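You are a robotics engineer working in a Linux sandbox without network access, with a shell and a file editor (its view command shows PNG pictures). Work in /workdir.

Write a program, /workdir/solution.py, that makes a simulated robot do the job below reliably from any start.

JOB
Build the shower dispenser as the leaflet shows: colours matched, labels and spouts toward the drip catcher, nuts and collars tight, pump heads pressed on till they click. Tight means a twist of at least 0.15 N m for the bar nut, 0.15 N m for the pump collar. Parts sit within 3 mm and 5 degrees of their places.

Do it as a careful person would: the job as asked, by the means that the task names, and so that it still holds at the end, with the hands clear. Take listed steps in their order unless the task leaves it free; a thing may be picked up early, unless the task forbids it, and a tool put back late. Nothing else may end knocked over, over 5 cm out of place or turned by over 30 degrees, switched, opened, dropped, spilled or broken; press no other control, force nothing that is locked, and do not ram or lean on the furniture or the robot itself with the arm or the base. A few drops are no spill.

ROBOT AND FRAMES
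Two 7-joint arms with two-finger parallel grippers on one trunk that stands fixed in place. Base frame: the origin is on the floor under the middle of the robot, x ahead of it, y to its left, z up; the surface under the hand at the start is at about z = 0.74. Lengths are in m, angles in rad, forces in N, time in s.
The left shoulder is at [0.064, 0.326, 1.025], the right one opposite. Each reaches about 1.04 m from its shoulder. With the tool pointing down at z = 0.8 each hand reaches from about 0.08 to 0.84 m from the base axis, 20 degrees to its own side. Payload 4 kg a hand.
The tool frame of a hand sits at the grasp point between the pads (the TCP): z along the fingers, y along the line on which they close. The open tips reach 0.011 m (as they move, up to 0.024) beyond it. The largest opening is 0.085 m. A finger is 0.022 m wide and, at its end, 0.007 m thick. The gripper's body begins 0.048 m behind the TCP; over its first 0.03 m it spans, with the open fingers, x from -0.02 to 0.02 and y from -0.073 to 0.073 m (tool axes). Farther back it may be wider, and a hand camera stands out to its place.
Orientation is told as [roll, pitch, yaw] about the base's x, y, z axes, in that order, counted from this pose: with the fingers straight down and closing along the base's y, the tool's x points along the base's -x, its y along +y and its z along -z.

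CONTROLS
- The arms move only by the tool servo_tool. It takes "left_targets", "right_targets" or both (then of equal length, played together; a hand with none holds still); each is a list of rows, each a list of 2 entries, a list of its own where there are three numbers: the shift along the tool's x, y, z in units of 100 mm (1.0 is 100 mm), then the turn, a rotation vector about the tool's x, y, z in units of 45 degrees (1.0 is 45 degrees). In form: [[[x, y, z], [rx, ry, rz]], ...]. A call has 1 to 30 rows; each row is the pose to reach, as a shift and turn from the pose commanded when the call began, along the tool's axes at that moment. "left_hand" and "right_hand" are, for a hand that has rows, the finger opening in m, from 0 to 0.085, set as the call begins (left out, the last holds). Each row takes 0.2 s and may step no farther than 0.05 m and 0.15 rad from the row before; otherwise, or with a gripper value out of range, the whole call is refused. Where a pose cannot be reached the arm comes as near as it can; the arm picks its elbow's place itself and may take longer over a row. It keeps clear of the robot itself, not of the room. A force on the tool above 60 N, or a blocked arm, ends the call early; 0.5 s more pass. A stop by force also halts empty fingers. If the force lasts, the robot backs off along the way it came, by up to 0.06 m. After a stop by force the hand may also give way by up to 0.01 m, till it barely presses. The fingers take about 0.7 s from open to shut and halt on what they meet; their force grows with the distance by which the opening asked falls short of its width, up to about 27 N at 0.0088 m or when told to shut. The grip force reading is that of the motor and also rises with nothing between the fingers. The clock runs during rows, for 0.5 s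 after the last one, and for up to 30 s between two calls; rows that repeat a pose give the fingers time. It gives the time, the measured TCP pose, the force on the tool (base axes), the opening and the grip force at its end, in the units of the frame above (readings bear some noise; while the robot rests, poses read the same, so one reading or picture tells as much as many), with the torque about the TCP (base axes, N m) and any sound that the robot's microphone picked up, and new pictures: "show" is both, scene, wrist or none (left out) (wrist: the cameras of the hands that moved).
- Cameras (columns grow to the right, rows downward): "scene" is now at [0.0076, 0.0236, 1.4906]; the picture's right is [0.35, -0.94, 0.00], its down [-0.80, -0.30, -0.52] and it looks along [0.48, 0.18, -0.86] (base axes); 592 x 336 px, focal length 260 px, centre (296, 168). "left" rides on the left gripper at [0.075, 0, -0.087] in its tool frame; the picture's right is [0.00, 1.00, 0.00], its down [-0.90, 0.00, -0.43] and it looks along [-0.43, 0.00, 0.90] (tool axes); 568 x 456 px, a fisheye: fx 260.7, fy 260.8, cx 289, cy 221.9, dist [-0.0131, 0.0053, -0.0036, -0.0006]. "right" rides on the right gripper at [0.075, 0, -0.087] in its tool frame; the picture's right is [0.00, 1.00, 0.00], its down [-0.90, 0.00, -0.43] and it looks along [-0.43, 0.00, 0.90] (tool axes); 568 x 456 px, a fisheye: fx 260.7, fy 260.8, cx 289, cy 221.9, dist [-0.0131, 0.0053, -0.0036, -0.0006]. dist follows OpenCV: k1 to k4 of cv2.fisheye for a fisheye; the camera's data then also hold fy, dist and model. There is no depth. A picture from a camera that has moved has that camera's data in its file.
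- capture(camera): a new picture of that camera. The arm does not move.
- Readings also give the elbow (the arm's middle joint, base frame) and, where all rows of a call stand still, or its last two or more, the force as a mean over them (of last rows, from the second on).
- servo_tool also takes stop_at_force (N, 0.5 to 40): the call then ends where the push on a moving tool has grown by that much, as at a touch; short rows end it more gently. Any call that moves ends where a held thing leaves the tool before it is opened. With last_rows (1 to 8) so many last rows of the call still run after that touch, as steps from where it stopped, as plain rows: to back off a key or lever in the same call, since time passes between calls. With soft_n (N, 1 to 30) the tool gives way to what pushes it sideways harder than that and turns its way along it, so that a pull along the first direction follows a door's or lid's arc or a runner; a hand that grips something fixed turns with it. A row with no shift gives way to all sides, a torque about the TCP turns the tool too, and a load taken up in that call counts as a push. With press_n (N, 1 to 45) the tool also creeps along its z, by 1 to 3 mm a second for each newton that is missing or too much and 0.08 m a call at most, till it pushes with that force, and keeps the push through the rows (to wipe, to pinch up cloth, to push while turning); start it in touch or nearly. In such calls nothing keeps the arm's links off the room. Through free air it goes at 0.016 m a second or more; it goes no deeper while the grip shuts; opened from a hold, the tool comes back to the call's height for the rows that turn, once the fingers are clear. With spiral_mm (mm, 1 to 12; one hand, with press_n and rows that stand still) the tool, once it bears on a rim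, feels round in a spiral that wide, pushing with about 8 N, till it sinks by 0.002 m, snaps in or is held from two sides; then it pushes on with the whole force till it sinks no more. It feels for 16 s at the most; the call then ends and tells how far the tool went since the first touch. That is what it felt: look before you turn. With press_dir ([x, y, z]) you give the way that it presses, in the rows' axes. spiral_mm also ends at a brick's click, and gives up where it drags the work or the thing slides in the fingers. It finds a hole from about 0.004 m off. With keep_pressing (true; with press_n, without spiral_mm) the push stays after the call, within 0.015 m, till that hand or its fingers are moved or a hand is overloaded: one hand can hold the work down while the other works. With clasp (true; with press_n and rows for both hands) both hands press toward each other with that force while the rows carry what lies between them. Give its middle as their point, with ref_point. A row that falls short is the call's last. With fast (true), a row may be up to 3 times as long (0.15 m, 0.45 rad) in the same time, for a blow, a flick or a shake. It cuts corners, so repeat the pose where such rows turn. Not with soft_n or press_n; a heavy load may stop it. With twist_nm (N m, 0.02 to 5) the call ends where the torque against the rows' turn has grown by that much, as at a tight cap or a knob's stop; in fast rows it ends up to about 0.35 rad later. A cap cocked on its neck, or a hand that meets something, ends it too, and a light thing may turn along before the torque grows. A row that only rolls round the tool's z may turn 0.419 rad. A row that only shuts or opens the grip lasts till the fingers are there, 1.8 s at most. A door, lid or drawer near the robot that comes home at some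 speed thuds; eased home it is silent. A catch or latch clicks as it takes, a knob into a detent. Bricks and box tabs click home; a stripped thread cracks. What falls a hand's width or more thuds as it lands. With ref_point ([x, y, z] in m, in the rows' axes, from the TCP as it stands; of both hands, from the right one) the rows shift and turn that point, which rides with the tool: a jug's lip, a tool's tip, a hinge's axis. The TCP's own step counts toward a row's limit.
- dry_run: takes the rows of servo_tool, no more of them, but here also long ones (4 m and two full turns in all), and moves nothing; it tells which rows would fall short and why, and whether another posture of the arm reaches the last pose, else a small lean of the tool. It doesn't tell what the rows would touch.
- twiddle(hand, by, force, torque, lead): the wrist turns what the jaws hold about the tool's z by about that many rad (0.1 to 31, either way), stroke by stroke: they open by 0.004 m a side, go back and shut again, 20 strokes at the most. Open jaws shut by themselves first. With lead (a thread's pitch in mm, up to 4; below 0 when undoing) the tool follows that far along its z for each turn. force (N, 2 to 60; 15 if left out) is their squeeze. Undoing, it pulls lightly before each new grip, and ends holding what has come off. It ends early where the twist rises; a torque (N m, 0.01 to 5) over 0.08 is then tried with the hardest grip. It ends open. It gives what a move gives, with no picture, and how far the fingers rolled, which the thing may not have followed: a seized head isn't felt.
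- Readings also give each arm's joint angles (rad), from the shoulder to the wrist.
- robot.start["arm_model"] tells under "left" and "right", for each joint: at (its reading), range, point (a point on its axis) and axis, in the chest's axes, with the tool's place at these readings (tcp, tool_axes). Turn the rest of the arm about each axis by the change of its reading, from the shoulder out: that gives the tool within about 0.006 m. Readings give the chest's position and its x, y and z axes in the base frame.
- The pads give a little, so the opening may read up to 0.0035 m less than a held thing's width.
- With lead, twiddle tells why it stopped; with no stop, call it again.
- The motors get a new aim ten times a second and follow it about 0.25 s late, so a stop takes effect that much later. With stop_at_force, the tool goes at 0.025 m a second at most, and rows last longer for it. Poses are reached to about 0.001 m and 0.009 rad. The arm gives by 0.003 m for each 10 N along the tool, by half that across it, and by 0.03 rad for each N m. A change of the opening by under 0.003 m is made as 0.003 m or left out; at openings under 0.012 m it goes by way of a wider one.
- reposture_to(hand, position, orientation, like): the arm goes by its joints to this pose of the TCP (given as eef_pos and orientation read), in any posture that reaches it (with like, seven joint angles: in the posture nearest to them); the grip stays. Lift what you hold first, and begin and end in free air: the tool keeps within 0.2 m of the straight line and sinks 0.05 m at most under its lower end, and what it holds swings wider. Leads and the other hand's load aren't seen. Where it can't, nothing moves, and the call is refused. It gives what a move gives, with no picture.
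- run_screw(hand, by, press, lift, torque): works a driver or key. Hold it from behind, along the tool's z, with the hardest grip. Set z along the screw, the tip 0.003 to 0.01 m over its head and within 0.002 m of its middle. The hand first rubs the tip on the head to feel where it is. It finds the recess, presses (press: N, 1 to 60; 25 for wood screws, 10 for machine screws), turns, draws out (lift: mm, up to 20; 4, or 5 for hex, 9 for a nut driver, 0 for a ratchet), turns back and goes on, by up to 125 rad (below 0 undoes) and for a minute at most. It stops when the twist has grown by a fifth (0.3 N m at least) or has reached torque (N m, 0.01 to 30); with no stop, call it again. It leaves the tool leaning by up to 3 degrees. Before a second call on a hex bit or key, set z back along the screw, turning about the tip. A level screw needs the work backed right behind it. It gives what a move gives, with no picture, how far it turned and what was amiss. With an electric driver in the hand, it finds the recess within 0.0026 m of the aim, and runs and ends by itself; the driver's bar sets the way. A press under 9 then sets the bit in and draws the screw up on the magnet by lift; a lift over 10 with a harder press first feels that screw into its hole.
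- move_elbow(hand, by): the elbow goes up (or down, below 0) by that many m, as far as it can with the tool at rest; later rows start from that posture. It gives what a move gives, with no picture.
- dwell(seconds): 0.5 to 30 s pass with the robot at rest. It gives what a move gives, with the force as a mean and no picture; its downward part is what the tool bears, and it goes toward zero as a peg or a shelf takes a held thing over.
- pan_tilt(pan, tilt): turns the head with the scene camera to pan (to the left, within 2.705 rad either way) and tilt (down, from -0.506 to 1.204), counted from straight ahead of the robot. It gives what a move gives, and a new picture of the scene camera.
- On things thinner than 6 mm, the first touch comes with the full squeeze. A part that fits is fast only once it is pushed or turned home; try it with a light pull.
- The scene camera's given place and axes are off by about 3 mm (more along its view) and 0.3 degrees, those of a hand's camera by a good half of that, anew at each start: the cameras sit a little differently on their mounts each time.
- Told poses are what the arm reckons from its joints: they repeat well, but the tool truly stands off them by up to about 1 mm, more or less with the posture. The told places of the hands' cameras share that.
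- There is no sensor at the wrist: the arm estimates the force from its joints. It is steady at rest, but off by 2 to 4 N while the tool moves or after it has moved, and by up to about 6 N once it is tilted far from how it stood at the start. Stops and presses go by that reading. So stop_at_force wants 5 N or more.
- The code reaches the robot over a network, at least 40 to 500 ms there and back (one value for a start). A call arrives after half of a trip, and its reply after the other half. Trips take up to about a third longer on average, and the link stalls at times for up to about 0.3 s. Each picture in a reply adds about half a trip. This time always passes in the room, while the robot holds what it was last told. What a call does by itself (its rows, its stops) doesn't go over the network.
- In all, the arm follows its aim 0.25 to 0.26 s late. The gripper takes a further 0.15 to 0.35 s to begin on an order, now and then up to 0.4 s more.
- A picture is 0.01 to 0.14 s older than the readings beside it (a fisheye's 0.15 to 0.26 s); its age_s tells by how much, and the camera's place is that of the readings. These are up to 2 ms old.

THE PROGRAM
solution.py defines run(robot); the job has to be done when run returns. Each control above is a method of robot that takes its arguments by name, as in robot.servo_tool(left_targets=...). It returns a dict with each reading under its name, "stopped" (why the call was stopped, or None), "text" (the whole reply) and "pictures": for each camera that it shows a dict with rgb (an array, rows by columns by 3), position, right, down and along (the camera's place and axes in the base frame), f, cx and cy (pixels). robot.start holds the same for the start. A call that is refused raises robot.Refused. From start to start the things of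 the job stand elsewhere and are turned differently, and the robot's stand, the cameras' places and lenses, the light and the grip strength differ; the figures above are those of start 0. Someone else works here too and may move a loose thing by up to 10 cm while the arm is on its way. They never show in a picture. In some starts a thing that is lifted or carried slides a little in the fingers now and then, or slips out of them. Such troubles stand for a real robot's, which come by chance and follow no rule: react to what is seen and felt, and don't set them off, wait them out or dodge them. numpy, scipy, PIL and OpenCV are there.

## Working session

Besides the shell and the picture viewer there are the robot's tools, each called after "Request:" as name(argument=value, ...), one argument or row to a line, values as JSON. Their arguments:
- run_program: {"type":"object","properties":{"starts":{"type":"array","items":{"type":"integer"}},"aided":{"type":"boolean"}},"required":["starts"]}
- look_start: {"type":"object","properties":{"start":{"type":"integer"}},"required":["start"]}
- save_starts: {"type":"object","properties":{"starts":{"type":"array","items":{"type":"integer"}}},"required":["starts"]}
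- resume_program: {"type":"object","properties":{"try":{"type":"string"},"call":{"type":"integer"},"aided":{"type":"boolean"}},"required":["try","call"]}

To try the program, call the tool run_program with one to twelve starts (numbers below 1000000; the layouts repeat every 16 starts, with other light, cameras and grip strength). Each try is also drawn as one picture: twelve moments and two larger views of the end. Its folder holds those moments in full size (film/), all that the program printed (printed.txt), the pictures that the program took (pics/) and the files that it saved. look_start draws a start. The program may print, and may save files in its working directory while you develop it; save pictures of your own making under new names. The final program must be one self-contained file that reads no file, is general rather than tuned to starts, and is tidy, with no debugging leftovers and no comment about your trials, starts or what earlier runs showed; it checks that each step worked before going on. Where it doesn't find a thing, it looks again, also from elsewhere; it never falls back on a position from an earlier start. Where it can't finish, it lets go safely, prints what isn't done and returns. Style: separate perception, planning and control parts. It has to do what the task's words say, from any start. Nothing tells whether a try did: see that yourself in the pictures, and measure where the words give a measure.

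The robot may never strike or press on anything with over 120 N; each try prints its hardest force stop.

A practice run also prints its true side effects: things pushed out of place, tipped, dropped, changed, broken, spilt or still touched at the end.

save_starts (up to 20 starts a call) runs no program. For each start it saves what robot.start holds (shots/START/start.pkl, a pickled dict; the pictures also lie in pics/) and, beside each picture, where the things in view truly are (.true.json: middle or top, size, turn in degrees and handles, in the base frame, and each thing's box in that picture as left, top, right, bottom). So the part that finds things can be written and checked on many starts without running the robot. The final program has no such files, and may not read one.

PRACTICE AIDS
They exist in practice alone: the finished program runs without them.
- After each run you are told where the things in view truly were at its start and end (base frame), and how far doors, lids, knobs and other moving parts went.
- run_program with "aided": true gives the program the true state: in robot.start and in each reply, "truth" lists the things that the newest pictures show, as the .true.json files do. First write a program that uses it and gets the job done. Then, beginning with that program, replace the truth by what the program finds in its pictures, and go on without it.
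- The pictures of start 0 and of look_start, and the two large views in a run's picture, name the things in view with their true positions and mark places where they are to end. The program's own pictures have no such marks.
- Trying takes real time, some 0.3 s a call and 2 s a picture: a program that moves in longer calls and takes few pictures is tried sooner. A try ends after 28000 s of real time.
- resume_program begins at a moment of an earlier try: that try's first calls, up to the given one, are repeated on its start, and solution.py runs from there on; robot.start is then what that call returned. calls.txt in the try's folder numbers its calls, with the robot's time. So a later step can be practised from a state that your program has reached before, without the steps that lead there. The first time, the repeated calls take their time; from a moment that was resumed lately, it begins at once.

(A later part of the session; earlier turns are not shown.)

```bash
cd /workdir; cat src/d_planning*
```

```text
# =============================================================================
# Planning: where the hand can be, and how to hold a part for its seat
# =============================================================================

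TABLE_AREA = np.array([(0.15, -0.45), (0.85, 0.90)])
OVER_LOOSE_THINGS = TABLE + 0.150       # nothing that may have been moved stands as high
ROOMY, TAKING, LEAVING, SNUG = 0.020, 0.012, 0.008, 0.006   # by how much the fingers open round a part
WIDEST = 0.085
SIGHT_LINE = np.linspace(CAMERA, (0, 0, 0.025), 60)


class Load(NamedTuple):
    """A thing in the hand."""
    thing: Thing
    in_tool: np.ndarray
    span: float
    makeshift: bool = False     # whether the grip will only do for setting it aside
    home: np.ndarray = None     # the pose at which it may be put back


class Grasp(NamedTuple):
    cost: float
    load: Load = None           # the thing as it will lie in the hand
    opening: float = None
    blind: bool = False         # whether something hides the thing from the camera

    @property
    def pose(self):
        return self.load.thing.pose @ inverse(self.load.in_tool)


class Reach:
    """The poses that the arm takes easily, with its elbow up."""

    UPPER_ARM, FOREARM, WRIST = 0.421, 0.314, 0.310

    def __init__(self, shoulder):
        self.shoulder = shoulder
        self.back = np.inf      # the x from which the leaflet's board slopes up

    def middle_yaw(self, position):
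        return bearing(position - self.shoulder) + np.pi

    def hand(self, pose):
        return hand_of(pose, self.middle_yaw(pose[:3, 3]))

    def allows(self, hand):
        fingers = hand.pose[:3, 2]
        wrist = hand.position - self.WRIST * fingers
        arm = wrist - self.shoulder
        length, out = np.linalg.norm(arm), np.hypot(*arm[:2])
        if not 0.27 < length < 0.712 or out < 0.12 or fingers[2] > -0.5 or hand.position[0] < 0.16:
            return False
        if (wrist[0] + 0.06 > self.back + 0.55 * (wrist[2] - TABLE)
                or np.linalg.norm(wrist - self.shoulder * (1, -1, 1)) < 0.17):     # the other shoulder
            return False
        rise, gap = np.arctan2(arm[2], out), (self.UPPER_ARM ** 2 - self.FOREARM ** 2) / length
        upper_slope = rise + np.arccos((length + gap) / (2 * self.UPPER_ARM))
        fore_slope = rise - np.arccos((length - gap) / (2 * self.FOREARM))
        forearm = np.cos(fore_slope) * heading(bearing(arm)) + np.sin(fore_slope) * UP
        return upper_slope < 1.62 and forearm @ fingers > np.cos(1.95)

    def strain(self, hand):
        """Small for an upright hand with the wrist joint in the middle of its range."""
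        return (abs(hand.yaw - self.middle_yaw(hand.position)) / np.pi) ** 4 + np.hypot(hand.pitch, hand.roll)


@lru_cache(maxsize=None)
def hand_skin(opening):
    points = np.vstack([block.skin() for block in hand_blocks(opening)])
    return points[points[:, 2] > -0.175]


def bulk(opening, load=None):
    """Points over the hand and its load, in the tool frame."""
    points = hand_skin(round(opening, 3))
    return np.vstack([points, carry(load.in_tool, load.thing.shape.skin)]) if load else points


class Relief:
    """A height map of the known things, grown sideways by several margins."""

    CELL, MARGINS = 0.001, (0.002, 0.005, 0.009, 0.016)
    LEVELS = TABLE + np.array([0.035, 0.06, 0.085, 0.106, 0.116, 0.139])   # near the tops of things

    def __init__(self, things):
        self.low, high = TABLE_AREA
        heights = np.full(np.rint((high - self.low) / self.CELL).astype(int)[::-1], TABLE, np.float32)
        outlines = [carry(thing.pose, block.corners()) for thing in things for block in thing.shape.blocks]
        for corners in sorted(outlines, key=lambda corners: corners[:, 2].max()):
            cv2.fillConvexPoly(heights, cv2.convexHull(self.cells(corners)), corners[:, 2].max())
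        self.heights = heights
        sizes = [1 + 2 * round(margin / self.CELL) for margin in self.MARGINS]
        self.maps = np.dstack([cv2.dilate(heights, cv2.getStructuringElement(cv2.MORPH_ELLIPSE, (n, n)))
                               for n in sizes])

    def cells(self, points):
        return np.rint((points[:, :2] - self.low) / self.CELL).astype(np.int32)

    def over(self, points):
        """How high the points are over what is below them."""
        cells = (points[..., :2] - self.low).reshape(-1, points.shape[-2], 2) / self.CELL
        return points[..., 2] - lookup(self.heights, cells, cv2.INTER_NEAREST).reshape(points.shape[:-1])

    def shows(self, points, eye):
        """Which of the points an eye above can see past the known things."""
        rays = (eye - points) / np.maximum(eye[2] - points[..., 2:], 0.001)
        rises = [0.005, 0.012, *(np.maximum(level - points[..., 2:], 0.005) for level in self.LEVELS)]
        return np.all([self.over(points + rise * rays) > 0 for rise in rises], axis=0)

    def could_bear(self, shape, pose):
        """Whether a shape so posed would neither float nor be sunk in a known thing."""
        heights = self.over(carry(pose, shape.skin))
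        return heights.min() < 0.015 and np.mean(heights < -0.005) < 0.2

    def headroom(self, points, hand):
        """Per point of the tool frame and per margin, the height over what is below."""
        points = carry(hand.pose, points)
        x, y = np.clip(self.cells(points), 0, np.array(self.maps.shape[1::-1]) - 1).T
        return points[:, 2:] - self.maps[y, x]

    def crowding(self, points, hand):
        """0 in the open, more near things, infinite where the hand would touch."""
        inside = (self.headroom(points, hand) < 0).sum(axis=0)
        return np.inf if inside[0] else np.sqrt(inside[1:]) @ (0.3, 0.06, 0.02)

    def clear_height(self, points, hand):
        """The lowest height of the TCP at which the hand is well clear here."""
        return hand.position[2] - self.headroom(points, hand)[:, -1].min() + 0.012

    def cruise_height(self, points, start, goal):
        """The lowest height of the TCP for a safe straight move between two places."""
        ends = np.array([np.r_[hand.position[:2], 0, hand[1:]] for hand in (start, goal)])
        count = 2 + int(np.abs(ends[1] - ends[0]) @ (100, 100, 0, 12, 12, 12))
        hands = [Hand(row[:3], *row[3:]) for row in np.linspace(*ends, count)]
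        return max(max(self.clear_height(points, hand),
                       OVER_LOOSE_THINGS - carry(hand.pose, points)[:, 2].min()) for hand in hands)


def askew(kind, yaw):
    return kind is HEADS and abs(np.cos(yaw)) > 0.1


def grip(kind, yaw, pitch):
    """The tool's pose in a part's frame. A leaning finger is set with its low
    corner near the part's axis, so that the pads cover as much as they can; on a
    head that is taken askew, the fingers keep off the spout."""
    axes = Hand(np.zeros(3), yaw, pitch).pose[:3, :3]
    off_middle = -0.006 * np.clip(pitch / 0.3, -1, 1)
    if askew(kind, yaw):
        off_middle = 0.0065 * np.sign(np.sin(yaw))
    low_corner = 0.011 * abs(np.sin(pitch)) + off_middle * np.sin(pitch)
    height = kind.tips + max(low_corner - kind.dip, 0)
    return frame(UP * height - axes @ (off_middle, 0, tip_reach(kind.span)), axes)


def peek(hand, thing):
    """The hand raised from a grasp till the fingertips are just over the thing."""
    top = carry(thing.pose, thing.shape.hull)[:, 2].max()
    return hand.raised(top + 0.012 - carry(hand.pose, (0, 0, tip_reach(thing.kind.span)))[2])


def between_pads(planned, reached):
    """A part's pose in the tool frame once the pads have centred and squared it."""
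    off = reached @ inverse(planned)
    return frame(off[:3, 3] * (1, 0, 1), turned(turn_of(off[:3, :3]) * (0, 1, 0))) @ planned


def pinch(thing, waist, closing, lean):
    """The tool's pose, leaning about the line on which it closes, with the pads over a
    point of a thing; the thing's width there; and how far the tips reach past the point."""
    extent = np.vstack([block.corners() for block in thing.shape.blocks
                        if block.bottom - 0.011 < waist[2] < block.top + 0.011
                        and block._replace(holes=()).margin(waist) < 0.02]) @ closing
    middle = waist + closing * ((extent.min() + extent.max()) / 2 - waist @ closing)
    across, span = thing.pose[:3, :3] @ closing, np.ptp(extent)
    level = Hand(np.zeros(3), bearing(across) - TURN / 4, 0, np.arcsin(np.clip(across[2], -1, 1)))
    axes = level.pose[:3, :3] @ turned([0, lean, 0])
    skin = (thing.shape.skin - middle) @ thing.pose[:3, :3].T @ axes
    depth = min(0.011, skin[np.abs(skin[:, 0]) < 0.011, 2].max() - 0.0007)
    return frame(carry(thing.pose, middle) - axes[:, 2] * (tip_reach(span) - depth), axes), span, depth


class Planner:
    """Chooses hand poses that are in reach and clear of the known things."""

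    LEANS = (0.0, 0.15, 0.3, 0.45, 0.6, 0.75, -0.15, -0.3, -0.45, -0.6, -0.75)
    STEEP_LEANS = (0.0, 0.3, 0.6, 0.87, 1.0, -0.3, -0.58, -0.7)

    def __init__(self, reach, things):
        self.reach, self.things, self.relief = reach, things, Relief(things)
        self.landings = {}

    def cost(self, hand, load, slack):
        """Of coming down to this pose for a part, or going up from it."""
        lowest = carry(hand.pose @ load.in_tool, load.thing.shape.hull)[:, 2].min()
        lifted = hand.raised(max(OVER_LOOSE_THINGS - lowest, load.thing.kind.entry + 0.03))
        if not (self.reach.allows(hand) and self.reach.allows(lifted)):
            return np.inf
        return self.reach.strain(hand) + self.relief.crowding(bulk(min(load.span + slack, WIDEST)), hand)

    def seating(self, load, seat):
        """The cheapest way round to set a load on its seat: (cost, its pose there)."""
        kind = load.thing.kind
        if load.makeshift:
            return np.inf, None
        poses = [seat @ upright((0, 0, 0), k * TURN / kind.seatings) for k in range(kind.seatings)]
        costs = [self.cost(self.reach.hand(pose @ inverse(load.in_tool)), load, LEAVING) for pose in poses]
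        return min(costs), poses[np.argmin(costs)]

    def landing(self, load, places):
        """The cheapest way to set a load aside, as near upright as the grip allows:
        (cost, its pose there)."""
        shape = load.thing.shape
        key = np.rint(carry(load.in_tool, [shape.middle, shape.middle + 0.03 * UP]) / 0.003).tobytes()
        if key not in self.landings:
            self.landings[key] = min(self.set_downs(load, places), key=lambda way: way[0],
                                     default=(np.inf, None))
        return self.landings[key]

    def set_downs(self, load, places):
        """The ways to set a load down. On its side, it has to lie so that it can be stood up."""
        shape = load.thing.shape
        for up in load.thing.kind.rescue.landings:
            x, y, z = load.in_tool[:3, :3] @ up
            pitch = np.arctan2(x, -z)
            if abs(y) > 0.2 or not -0.73 < pitch < 1.02:
                continue
            for place, yaw in product(places, ANY_YAW[::2]):
                tool = Hand(np.zeros(3), yaw, pitch).pose
                foot = carry(tool @ load.in_tool, shape.hull)[:, 2].min()
                fall = max(foot - carry(tool, bulk(load.span))[:, 2].min(), 0)
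                tool[:3, 3] = place - at_height(carry(tool @ load.in_tool, shape.middle), foot - fall)
                hand, pose = self.reach.hand(tool), tool @ load.in_tool
                if fall > 0.007 or self.relief.headroom(carry(load.in_tool, shape.skin),
                                                        hand)[:, 2].min() < 0:
                    continue
                cost = self.cost(hand, load, LEAVING) + 300 * fall + 10 * (1 - up[2])
                if abs(up[2]) < 0.5:
                    righting = Hand(hand.position + 0.01 * UP, bearing(pose[:3, 2]), 1.0)
                    cost += self.cost(self.reach.hand(righting.pose), load, ROOMY)
                yield cost, pose

    def takings(self, thing):
        """The ways to take a thing that stands as it should."""
        kind = thing.kind
        for yaw, lean, station in product(kind.grips, self.LEANS, kind.stations):
            tool = frame((station, 0, 0)) @ grip(kind, yaw, lean)
            hand, load = self.reach.hand(thing.pose @ tool), Load(thing, inverse(tool), kind.span)
            for slack, price in ((TAKING, 0.0), (SNUG, 1.0)):
                cost = self.cost(hand, load, slack) + price
                if np.isfinite(cost):
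                    blind = self.relief.headroom(SIGHT_LINE, peek(hand, thing))[:, 1].min() < 0
                    cost += 2 * abs(lean) + 10 * abs(station) + 1.5 * blind + askew(kind, yaw)
                    yield Grasp(cost, load, kind.span + slack, blind)

    def pinchings(self, thing):
        """The ways to take a thing that lies any way up. The hand is raised off what is
        under it, as long as the pads still cover the thing. Such a grip will do for
        the seat only on a long part that lies level, and on the stem of a core."""
        rescue, with_thing, up = thing.kind.rescue, Relief([*self.things, thing]), thing.pose[2, :3]
        for (rank, waist), closing in product(enumerate(rescue.waists), rescue.closings):
            sound = rank == 0 if thing.kind is CORES else thing.kind.long and tilt_of(thing.pose) < 0.3
            slope = abs(up @ closing)
            if thing.kind is HEADS and slope < 0.25:    # level pads get farthest past its round back
                closing, slope = (closing - up * (up @ closing)) / np.sqrt(1 - slope ** 2), 0
            for lean, slack in product(self.STEEP_LEANS if slope < 0.55 else (), (ROOMY, TAKING, SNUG)):
                tool, span, depth = pinch(thing, np.array(waist), closing, lean)
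                hand, opening = self.reach.hand(tool), min(span + slack, WIDEST)
                rise = max(0.0015 - min(with_thing.headroom(bulk(opening), hand)[:, 0].min(),
                                        self.relief.headroom(bulk(span), hand)[:, 0].min()), 0)
                cover = depth * np.cos(lean) + 0.011 * abs(np.sin(lean)) - rise
                if cover > 0.0015:
                    hand = hand.raised(rise)
                    load = Load(thing, inverse(hand.pose) @ thing.pose, span, not sound)
                    cost = (self.cost(hand, load, slack) + 4 * slope + 0.002 / cover + 0.2 * rank
                            + 100 * (ROOMY - slack) + 40 * max(span - thing.kind.span, 0) + 0.5 * (lean < 0))
                    yield Grasp(cost, load, opening)

    def grasp(self, thing, seat, places, shunned=()):
        """The cheapest way to take a thing to its seat or, failing that, to one of the
        places. Hands like the shunned ones have failed before."""
        def price(option):
            _, closing, fingers = option.pose[:3, :3].T
            failures = sum((closing @ other[:3, 1]) ** 2 * (fingers @ other[:3, 2]) for other in shunned)
            return option.cost + failures * max(failures / 2, 1)

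        best = Grasp(np.inf)
        for ways in (self.pinchings,) if thing.fallen else (self.takings, self.pinchings):
            for option in [] if best.load else sorted(ways(thing), key=price):
                if price(option) >= best.cost - 0.1:
                    break
                onward = np.inf if seat is None else self.seating(option.load, seat)[0]
                if np.isinf(onward) and price(option) + 10 < best.cost:
                    onward = 10 + self.landing(option.load, places)[0]
                if price(option) + onward < best.cost:
                    best = option._replace(cost=price(option) + onward)
        return best

    def vantage(self, hand, point, points, floor=None):
        """A pose, turned like the hand, with the camera over a point or as nearly as
        the arm allows, and as low as is safe; None if there is none."""
        over = at_height(point, 0) - at_height(carry(hand.pose, CAMERA), 0)
        for share in (1.0, 0.6, 0.3, 0.0):
            there = hand.at(hand.position + share * over)
            lowest = (self.relief.cruise_height(points, there, there) if floor is None
                      else max(self.relief.clear_height(points, there), floor))
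            for rise in (0.0, 0.03, 0.06):
                if self.reach.allows(there.at_height(lowest + rise)):
                    return there.at_height(lowest + rise)
        return None

    def overlook(self, point, points, floor=None, yaw=None):
        """A vantage over a point, leaning if the point is too far for an upright hand."""
        middle = self.reach.middle_yaw(point)
        yaw = middle if yaw is None else middle + wrap(yaw - middle)
        hands = [self.vantage(Hand(point, yaw, lean), point, points, floor) for lean in self.LEANS]
        return min((hand for hand in hands if hand), default=None,
                   key=lambda hand: abs(hand.pitch) + 10 * spacing(carry(hand.pose, CAMERA), point))


def survey_hands(shift):
    """Poses from which the camera sees the whole table, in a loop."""
    places = [(0.36, 0.72), (0.37, 0.50), (0.39, 0.28), (0.36, 0.06), (0.36, -0.16)]
    places += [(0.52, y) for y in (-0.08, 0.12, 0.32, 0.52, 0.72)]
    return [Hand(np.array([x + shift[0], y + shift[1], 1.02]), TURN / 4) for x, y in places]


def places_over(low, high):
    """Places all over an area, in rows there and back."""
    xs, ys = (np.linspace(low[k] + 0.07, high[k] - 0.07, int(0.5 + (high[k] - low[k]) / 0.125) or 1)
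              for k in (0, 1))
    return [np.array([x, y, TABLE]) for k, x in enumerate(xs) for y in ys[::(-1) ** k]]


def places_round(reach, centre, radius):
    """Places on those sides of a point from which the camera can look back at it."""
    return [centre + radius * heading(reach.middle_yaw(centre) + k * TURN / 4) for k in (1, 2, 3)]


def calibration_hands(reach, stand):
    """High and low poses for the open hand, with the camera all round the stand."""
    centre, along = stand[:3, 3], stand[:3, 0]
    middle = reach.middle_yaw(centre)
    across = middle + wrap(yaw_of(stand) + TURN / 4 - middle, np.pi)
    diagonals = middle + wrap(yaw_of(stand) - middle, TURN / 4) + (np.arange(4) - 1.5) * TURN / 4
    high = [Hand(centre + side * 0.08 * along + 0.06 * heading(across) + 0.17 * UP, across)
            for side in (-1, 1)]
    high += [Hand(centre + 0.21 * UP, yaw) for yaw in diagonals]
    return ([hand for hand in high if reach.allows(hand)],
            [Hand(centre + 0.07 * UP, yaw) for yaw in diagonals[::-1]])


class Scene:
    """What is known of the things on the table. A thing that is in the hand, or
    hasn't been found, has no pose."""

    def __init__(self, reach):
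        self.reach = reach
        self.stand, self.rack, self.pegs = Thing(STANDS), Thing(RACKS), Thing(PEGS)
        self.loose = [Thing(BARS), Thing(CATCHERS),     # those that are easiest to tell come first
                      *(Thing(kind, colour) for kind in (FLASKS, RINGS) for colour in COLOURS),
                      *(Thing(kind) for kind in [COLLARS] * 3 + [NUTS] * 2 + [HEADS] * 3)]
        self.trays = Thing(SQUARE_TRAYS), Thing(WIDE_TRAYS)

    def unpack_rack(self):
        """Tells the cores from their rack. The pegs stand beside it, where the heads are."""
        heads = np.mean([thing.position for thing in self.loose if thing.kind is HEADS], axis=0)
        behind = carry(inverse(self.rack.pose), heads)[1] < 0
        self.pegs.pose = self.rack.pose @ upright((0, 0, 0), np.pi * behind)
        self.rack.shape = RACK
        self.loose += [Thing(CORES, pose=self.rack.pose @ frame(hole)) for hole in RACK_HOLES]

    def fitted(self, part, step):
        self.loose.remove(part)
        self.stand.shape = self.stand.shape.with_parts([(part.shape, step.seat)])

    def known(self, but=None):
        return [thing for thing in (self.stand, self.rack, *self.loose)
                if thing.pose is not None and thing is not but]

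    def planner(self, but=None):
        fixtures = [thing for thing in (*self.trays, self.pegs) if thing.pose is not None]
        return Planner(self.reach, self.known(but) + fixtures)

    def bounds(self):
        """The stretch of the table on which a fallen part may come to lie."""
        corners = np.vstack([carry(thing.pose, thing.shape.hull) for thing in self.planner().things
                             if not thing.kind.rescue])
        low, high = corners[:, :2].min(axis=0), corners[:, :2].max(axis=0)
        return np.clip([low - (0.09, 0.15), high + (0.03, 0.15)], *TABLE_AREA)

    def gap(self, point, thing):
        """How far a point is from a thing, seen from above."""
        return np.hypot(*(carry(thing.pose, thing.shape.skin) - point)[:, :2].T).min()

    def places(self, but=None):
        """The roomiest places for setting a thing aside: on the square tray, away from
        the bar's supports, and on the table beside it, away from the stand."""
        tray = self.trays[0]
        if tray.pose is None:
            return []
        pose = upright(tray.position + 0.001 * UP, wrap(yaw_of(tray.pose), TURN / 4))
        away = np.sign(tray.position[1] - self.stand.position[1])
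        grid = product((-0.015, 0.03, 0.075), np.linspace(-0.085, 0.085, 5), [TRAY - TABLE])
        on_tray = carry(pose, list(grid))
        room = [min(self.gap(place, thing) for thing in self.known(but)) for place in on_tray]
        roomy = [on_tray[k] for k in np.argsort(room)[-5:] if room[k] > 0.055]
        return [*roomy, *carry(pose, [(x, 0.21 * away, 0) for x in (-0.04, 0.03)])]

    def seat(self, step):
        return self.stand.pose @ frame(step.seat)

    def start(self, step):
        """The pose from which the step's part is screwed or pressed on, or its seat."""
        return self.seat(step) @ frame(UP * step.kind.drive)

    def sits(self, part, step, raised=0.0):
        """Whether a part is on its seat, or above it by no more than it may be raised."""
        off = inverse(self.seat(step)) @ part.pose
        period, hull = part.shape.period, part.shape.hull
        rise = (carry(off, hull) - hull)[:, 2].max()
        return (np.hypot(*off[:2, 3]) < 0.0035 and rise < raised + 0.0033
                and (not period or abs(wrap(yaw_of(off), period)) < 0.07))
```

```bash
cd /workdir; cat src/b_kit*
```

```text
# =============================================================================
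# The kit. Each shape has its origin at the middle of its foot, its length
# along x and its front (label, spout, the stand's catcher side) toward -y.
# =============================================================================

TABLE = 0.740
TRAY = TABLE + 0.004
POCKETS = (-0.072, 0.0, 0.072)
POSTS = (-0.122, 0.122)
RACK_HOLES = tuple((x, 0, 0.004) for x in (-0.070, 0.0, 0.070))

WIDE_TRAY = basin(0.299, 0.279, 0.009, 0.008)
SQUARE_TRAY = basin(0.278, 0.278, 0.009, 0.008)
STAND = Shape([Block(0.2735, 0.1255, 0, 0.0105, 0.004, y=-0.027),
               Block(0.204, 0.060, 0.012, 0.025, sharp=False,
                     holes=tuple((x, 0.026) for x in POCKETS)),
               *(disc(0.006, 0.012, 0.109, x=x, sharp=False) for x in POSTS),
               *(disc(0.003, 0.109, 0.129, x=x) for x in POSTS)],
              [arc([x, 0, 0.0123], 0.016, 0) for x in POCKETS])
DOTS = STAND.showing(*STAND.drawn)
RACK = Shape([Block(0.210, 0.032, 0.099, 0.103),
              *(Block(0.006, 0.032, 0, 0.099, x=x, sharp=False) for x in (-0.102, 0.102))],
             period=np.pi)
PEG_ROW = Shape([disc(0.0035, 0, 0.010, x=x, y=0.064, sharp=False)     # in the rack's frame
                 for x in (-0.0675, -0.0025, 0.0625)])
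CATCHER = basin(0.200, 0.034, 0.018, 0.005)
FLASK = Shape([Block(0.050, 0.050, 0, 0.089, 0.008),
               Block(0.040, 0.040, 0.089, 0.096, 0.008, sharp=False),
               disc(0.012, 0.096, 0.128, 0.0094)], period=TURN / 4)
BAR = Shape([Block(0.2675, 0.044, 0, 0.008, 0.001,
                   holes=(*((x, 0.0142) for x in POCKETS), *((x, 0.0037) for x in POSTS)))],
            period=np.pi)
NUT = Shape([disc(0.007, 0, 0.003, sharp=False), disc(0.0121, 0.003, 0.013, 0.0035)], period=0)
RING = Shape([disc(0.0185, 0, 0.008, 0.0135)], period=0)
CORE = Shape([disc(0.0027, 0, 0.077, sharp=False), disc(0.008, 0.077, 0.100, sharp=False),
              disc(0.0125, 0.100, 0.1018), disc(0.0063, 0.1018, 0.1168),
              disc(0.003, 0.1168, 0.129)], period=0)
COLLAR = Shape([disc(0.0166, 0, 0.018, 0.0074, sharp=False)],
               [arc([0, 0, 0.018], 0.0166, 0.018), arc([0, 0, 0.018], 0.0074, 0)], period=0)
HEAD = Shape([disc(0.006, 0, 0.0125, sharp=False), disc(0.0114, 0.0125, 0.021, sharp=False),
              disc(0.0121, 0.021, 0.023), Block(0.008, 0.042, 0.014, 0.0195, y=-0.031, sharp=False)],
             [arc([0, 0, 0], 0.006, 0), arc([0, 0, 0.0125], 0.0114, 0),
              segment([-0.0058, -0.0125, 0.0205], [-0.0039, -0.0520, 0.0200], 0.006),
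              segment([-0.0039, -0.0520, 0.0200], [0.0039, -0.0520, 0.0200], 0.006),
              segment([0.0039, -0.0520, 0.0200], [0.0058, -0.0125, 0.0205], 0.006)])

# How parts look to the camera of the hand that holds them, from the side of +x.
HELD_FLASK = FLASK.showing(Block(0.050, 0.050, 0, 0, 0.008).rim(), flanks(0.0203, 0.0243, 0.006, 0.08),
                           disc(0.012, 0.128, 0.128, 0.0094).rim(), flanks(0.002, 0.012, 0.108, 0.126),
                           *(arc([-0.017, y, 0.090], 0.008, 0, start, TURN / 4)
                             for y, start in ((0.017, TURN / 4), (-0.017, TURN / 2))))
HELD_CORE = CORE.showing(CORE.edges, flanks(0, 0.0027, 0, 0.077), arc([0, 0, 0], 0.0027, 0),
                         flanks(0.001, 0.008, 0.079, 0.100), arc([0, 0, 0.077], 0.008, 0))

FULL_RACK = RACK.with_parts([(CORE, hole) for hole in RACK_HOLES])
COLOURS = ("orange", "green", "blue")       # in the order of their strongest channel

ACROSS, ANY_YAW = (0, np.pi), tuple(np.arange(24) * TURN / 24)
BESIDE_SPOUT = tuple(side * TURN / 4 + skew for side in (1, -1) for skew in (0, 0.6, -0.6))
ALL_ROUND = tuple(heading(yaw) for yaw in ANY_YAW)
ENDS, SIDES = ALL_ROUND[::12], ALL_ROUND[6::12]


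def any_way(period):
    """Tilts and spins that cover all the ways in which a part may lie."""
    return tuple((tilt, spin) for tilt in np.linspace(0, np.pi, 9)
                 for spin in np.linspace(0, period, 1 + int(period * np.sin(tilt) / 0.45), False))


class Rescue(NamedTuple):
    """How a part that has fallen is found, held and set down; all in its own frame."""
    solid: Solid
    lies: tuple                                 # the tilts and spins at which it may lie
    waists: tuple                               # the points over which the pads may close
    closings: tuple = ALL_ROUND                 # the lines on which they may close
    landings: tuple = (UP, *ALL_ROUND, -UP)     # what may point up when it is set down
    two_faced: bool = False                     # whether it is the same upside down
    perches: tuple = (0.117,)                   # the heights on the stand at which it may lie

    @property
    def small(self):
        return self.solid.radius < 0.04


CATCHER_RESCUE = Rescue(
    Solid([CATCHER.blocks], [CATCHER.edges, Block(0.193, 0.027, 0, 0.018, 0.003).rim()],
          [Block(0.200, 0.034, 0, 0, 0.005).rim()], np.pi),
    any_way(np.pi), tuple((x, 0, 0.009) for x in (0, -0.04, 0.04, -0.08, 0.08)),
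    (*SIDES, UP, -UP), (UP, *ENDS, -UP), perches=())
FLASK_RESCUE = Rescue(
    Solid([[Block(0.050, 0.050, 0.005, 0.089, 0.008), Block(0.042, 0.042, 0, 0.096, 0.006)],
           FLASK.blocks[2:]], circles(0.128, 0.012, 0.0094), period=TURN / 4),
    any_way(TURN / 4), ((0, 0, 0.068), (0, 0, 0.080), (0, 0, 0.045)),
    landings=(UP, *ALL_ROUND), perches=(0.025,))
BAR_RESCUE = Rescue(
    Solid([BAR.blocks], [BAR.edges], [BAR.blocks[0]._replace(top=0).rim()], np.pi),
    any_way(np.pi), tuple((x, 0, 0.005) for x in (0, -0.036, 0.036, -0.07, 0.07, -0.1, 0.1)),
    SIDES, (UP,), two_faced=True, perches=(0.115, 0.138))
NUT_RESCUE = Rescue(
    Solid([[block] for block in NUT.blocks], circles(0.013, 0.0121, 0.0035),
          [*circles(0.003, 0.0121), *circles(0, 0.0035), arc([0, 0, 0.003], 0.007, -0.003)], 0),
    any_way(0), ((0, 0, 0.008), (0, 0, 0.013)))
RING_RESCUE = Rescue(
    Solid([RING.blocks], circles(0.008, 0.0185, 0.0135), circles(0, 0.0185, 0.0135), 0),
    any_way(0)[:5], ((0, 0, 0.005),), landings=(UP, *ALL_ROUND), two_faced=True)
CORE_RESCUE = Rescue(
    Solid([[disc(0.0027, 0, 0.067)], [disc(0.0027, 0.067, 0.068), CORE.blocks[1]],
           *([block] for block in CORE.blocks[2:])], circles(0.1018, 0.0125), circles(0.1, 0.0125), 0),
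    tuple((tilt, 0) for tilt in (0, 0.4, 0.8, 1.1, 1.3, 1.47, 1.65, 1.85, 2.1)),
    tuple((0, 0, z) for z in (0.120, 0.086, 0.055, 0.030, 0.012)), landings=ALL_ROUND)
COLLAR_RESCUE = Rescue(
    Solid([COLLAR.blocks], circles(0.018, 0.0166, 0.0074),
          circles(0, 0.0166, 0.014), 0, sunken=circles(0.016, 0.0074)),
    any_way(0), ((0, 0, 0.009), (0, 0, 0.016)))
HEAD_RESCUE = Rescue(
    Solid([[disc(0.0066, 0, 0.012)], [disc(0.0122, 0.0134, 0.0224), disc(0.0105, 0.012, 0.024)],
           [Block(0.0113, 0.001, 0.0136, 0.0234, y=-0.010), Block(0.0078, 0.001, 0.0139, 0.019, y=-0.0514)]],
          circles(0.024, 0.0105), circles(0.012, 0.0113) + circles(0, 0.0066, 0.0033)),
    ((0.3, 0), (0, 0), (np.pi, 0), *product((0.8, TURN / 4, 2.35), (1.41, -1.41))),
    tuple((0, y, 0.017) for y in (0, -0.036, -0.052)),
    (*ENDS, *SIDES, UP, -UP), (UP, heading(0.16), heading(np.pi - 0.16), -UP))


@dataclass(eq=False)
class Kind:
    """How things of one kind are found and, if they are parts, held and fitted."""
    name: str
    shape: Shape
    rests: tuple            # the poses in which it may lie, but for its place and yaw
    rescue: Rescue = None
    span: float = 0.0       # its width between the pads
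    tips: float = 0.0       # the height over its foot down to which the fingers go
    grips: tuple = ANY_YAW  # the yaws of the hand, relative to it, that suit it
    seatings: int = 24      # how many ways round it fits its seat
    entry: float = 0.0      # the height over its seat at which it may first touch
    caught: float = 0.0     # from this height over its seat, it drops in by itself
    guide: float = None     # over this height, the stand's edges at the seat guide it
    drive: float = 0.0      # the last stretch, by which it is screwed or pressed on
    lead: float = 0.0       # its thread's pitch
    paint: tuple = None     # the radius and height at which its colour shows
    stations: tuple = (0,)  # where along its length it may be held
    dip: float = 0.0        # how much lower than its tip a leaning finger's corner may go
    held: Shape = None      # its look in the hand, where that differs
    play: float = 0.003     # how far it may tilt as the pads close on it
    spins: tuple = (0,)     # by how much they may roll it round

    @property
    def long(self):
        return self.shape.period == np.pi


def resting(*heights, tilt=0.0):
    return tuple(frame((0, 0, z), turned([tilt, 0, 0])) for z in heights)


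CATCHERS = Kind("drip catcher", CATCHER, resting(TRAY), CATCHER_RESCUE, span=0.034, tips=0.009,
                grips=ACROSS, seatings=2, entry=0.008, caught=0.0025,
                stations=(0, -0.021, 0.021, -0.042, 0.042))
FLASKS = Kind("flask", FLASK, resting(TRAY), FLASK_RESCUE, span=0.050, tips=0.071, grips=ANY_YAW[::6],
              seatings=1, entry=0.013, caught=0.008, guide=0.0, paint=(0.019, 0.092), held=HELD_FLASK)
BARS = Kind("bar", BAR, resting(TRAY + 0.012, TRAY), BAR_RESCUE, span=0.044, tips=0.0007,
            grips=ACROSS, seatings=2, entry=0.031, caught=0.012, stations=(0, -0.036, 0.036))
NUTS = Kind("nut", NUT, resting(TRAY), NUT_RESCUE, span=0.024, tips=0.0015,
            entry=0.012, caught=0.003, guide=0.11, drive=0.006, lead=0.001)
RINGS = Kind("ring", RING, resting(TRAY), RING_RESCUE, span=0.037, tips=0.0012,
             entry=0.023, caught=0.012, guide=0.13, paint=(0.016, 0.008))
CORES = Kind("pump core", CORE, resting(TRAY + 0.004), CORE_RESCUE, span=0.013, tips=0.104,
             entry=0.100, caught=0.015, guide=0.13, held=HELD_CORE)
COLLARS = Kind("collar", COLLAR, resting(TRAY), COLLAR_RESCUE, span=0.033, tips=0.0035,
               entry=0.042, caught=0.005, guide=0.13, drive=0.006, lead=0.002)
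HEADS = Kind("pump head", HEAD, resting(TRAY, tilt=0.05) + resting(TRAY + 0.002, tilt=0.3), HEAD_RESCUE,
             span=0.0246, tips=0.0105, grips=BESIDE_SPOUT, seatings=1,
             entry=0.012, caught=0.003, guide=0.15, drive=0.006, dip=0.0075,
             play=0.04, spins=(0, 0.08, -0.08, 0.16, -0.16))
STANDS = Kind("stand", STAND, resting(TABLE))
RACKS = Kind("rack of pump cores", FULL_RACK, resting(TRAY))
PEGS = Kind("pegs of the pump heads", PEG_ROW, resting(TRAY))
SQUARE_TRAYS = Kind("tray under the bar", SQUARE_TRAY, resting(TABLE))
WIDE_TRAYS = Kind("tray under the rack", WIDE_TRAY, resting(TABLE))


@dataclass(eq=False)
class Thing:
    """One thing on the table, and where it was last seen."""
    kind: Kind
    colour: str = None
    pose: np.ndarray = None
    shape: Shape = None
    fallen: bool = False    # whether it may lie any way up
    strayed: bool = False   # whether it may also be far from its pose
    hunts: int = 0          # how often the whole table has been searched for it

    def __post_init__(self):
        self.shape = self.shape or self.kind.shape

    @property
    def position(self):
        return self.pose[:3, 3]

    @property
    def middle(self):
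        return carry(self.pose, self.shape.middle)


class Step(NamedTuple):
    kind: Kind
    seat: tuple             # where its foot ends, in the stand's frame
    colour: str = None

    def __str__(self):
        return f"{self.colour or ''} {self.kind.name}".strip()


def leaflet(dot_colours):
    """The leaflet's steps in their order, given the colours of the stand's dots."""
    columns = list(zip(POCKETS, dot_colours))
    return [Step(CATCHERS, (0, -0.0633, 0.012)),
            *(Step(FLASKS, (x, 0, 0.012), colour) for x, colour in columns),
            Step(BARS, (0, 0, 0.109)),
            *(Step(NUTS, (x, 0, 0.117)) for x in POSTS),
            *(Step(RINGS, (x, 0, 0.117), colour) for x, colour in columns),
            *(Step(CORES, (x, 0, 0.040)) for x in POCKETS),
            *(Step(COLLARS, (x, 0, 0.127)) for x in POCKETS),
            *(Step(HEADS, (x, 0, 0.157)) for x in POCKETS)]


CAMERA = np.array([0.075, 0.0, -0.087])     # in the tool frame


def tip_reach(opening):
    """How far the fingertips stand beyond the TCP; the fingers swing on links."""
    link = 0.05715
    return 0.011 + np.sqrt(link ** 2 - (opening / 2 - 0.0056) ** 2) - 0.766 * link


def hand_blocks(opening):
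    """The gripper and its camera, in the tool frame."""
    tip, half, knuckle = tip_reach(opening), opening / 2, 0.069 - (0.085 - opening) ** 2
    blocks = [Block(0.016, 0.070, -0.055, -0.048), Block(0.040, 0.070, -0.100, -0.055),
              disc(0.040, -0.300, -0.098),
              Block(0.022, 0.040, -0.120, -0.080, x=-0.048),
              Block(0.060, 0.028, -0.125, -0.080, x=0.068),
              Block(0.050, 0.094, -0.170, -0.130, x=0.055)]
    for side in (-1, 1):
        blocks += [Block(0.022, 0.008, tip - 0.038, tip, y=side * (half + 0.004)),
                   Block(0.039, 0.031, tip - 0.062, tip - 0.038, y=side * (half + 0.0155))]
        for outer, back in zip(np.linspace(half + 0.031, knuckle, 4)[1:], (0.053, 0.067, 0.082)):
            blocks.append(Block(0.027, 0.030, -0.092, tip - back, y=side * (outer - 0.015)))
    return blocks
```

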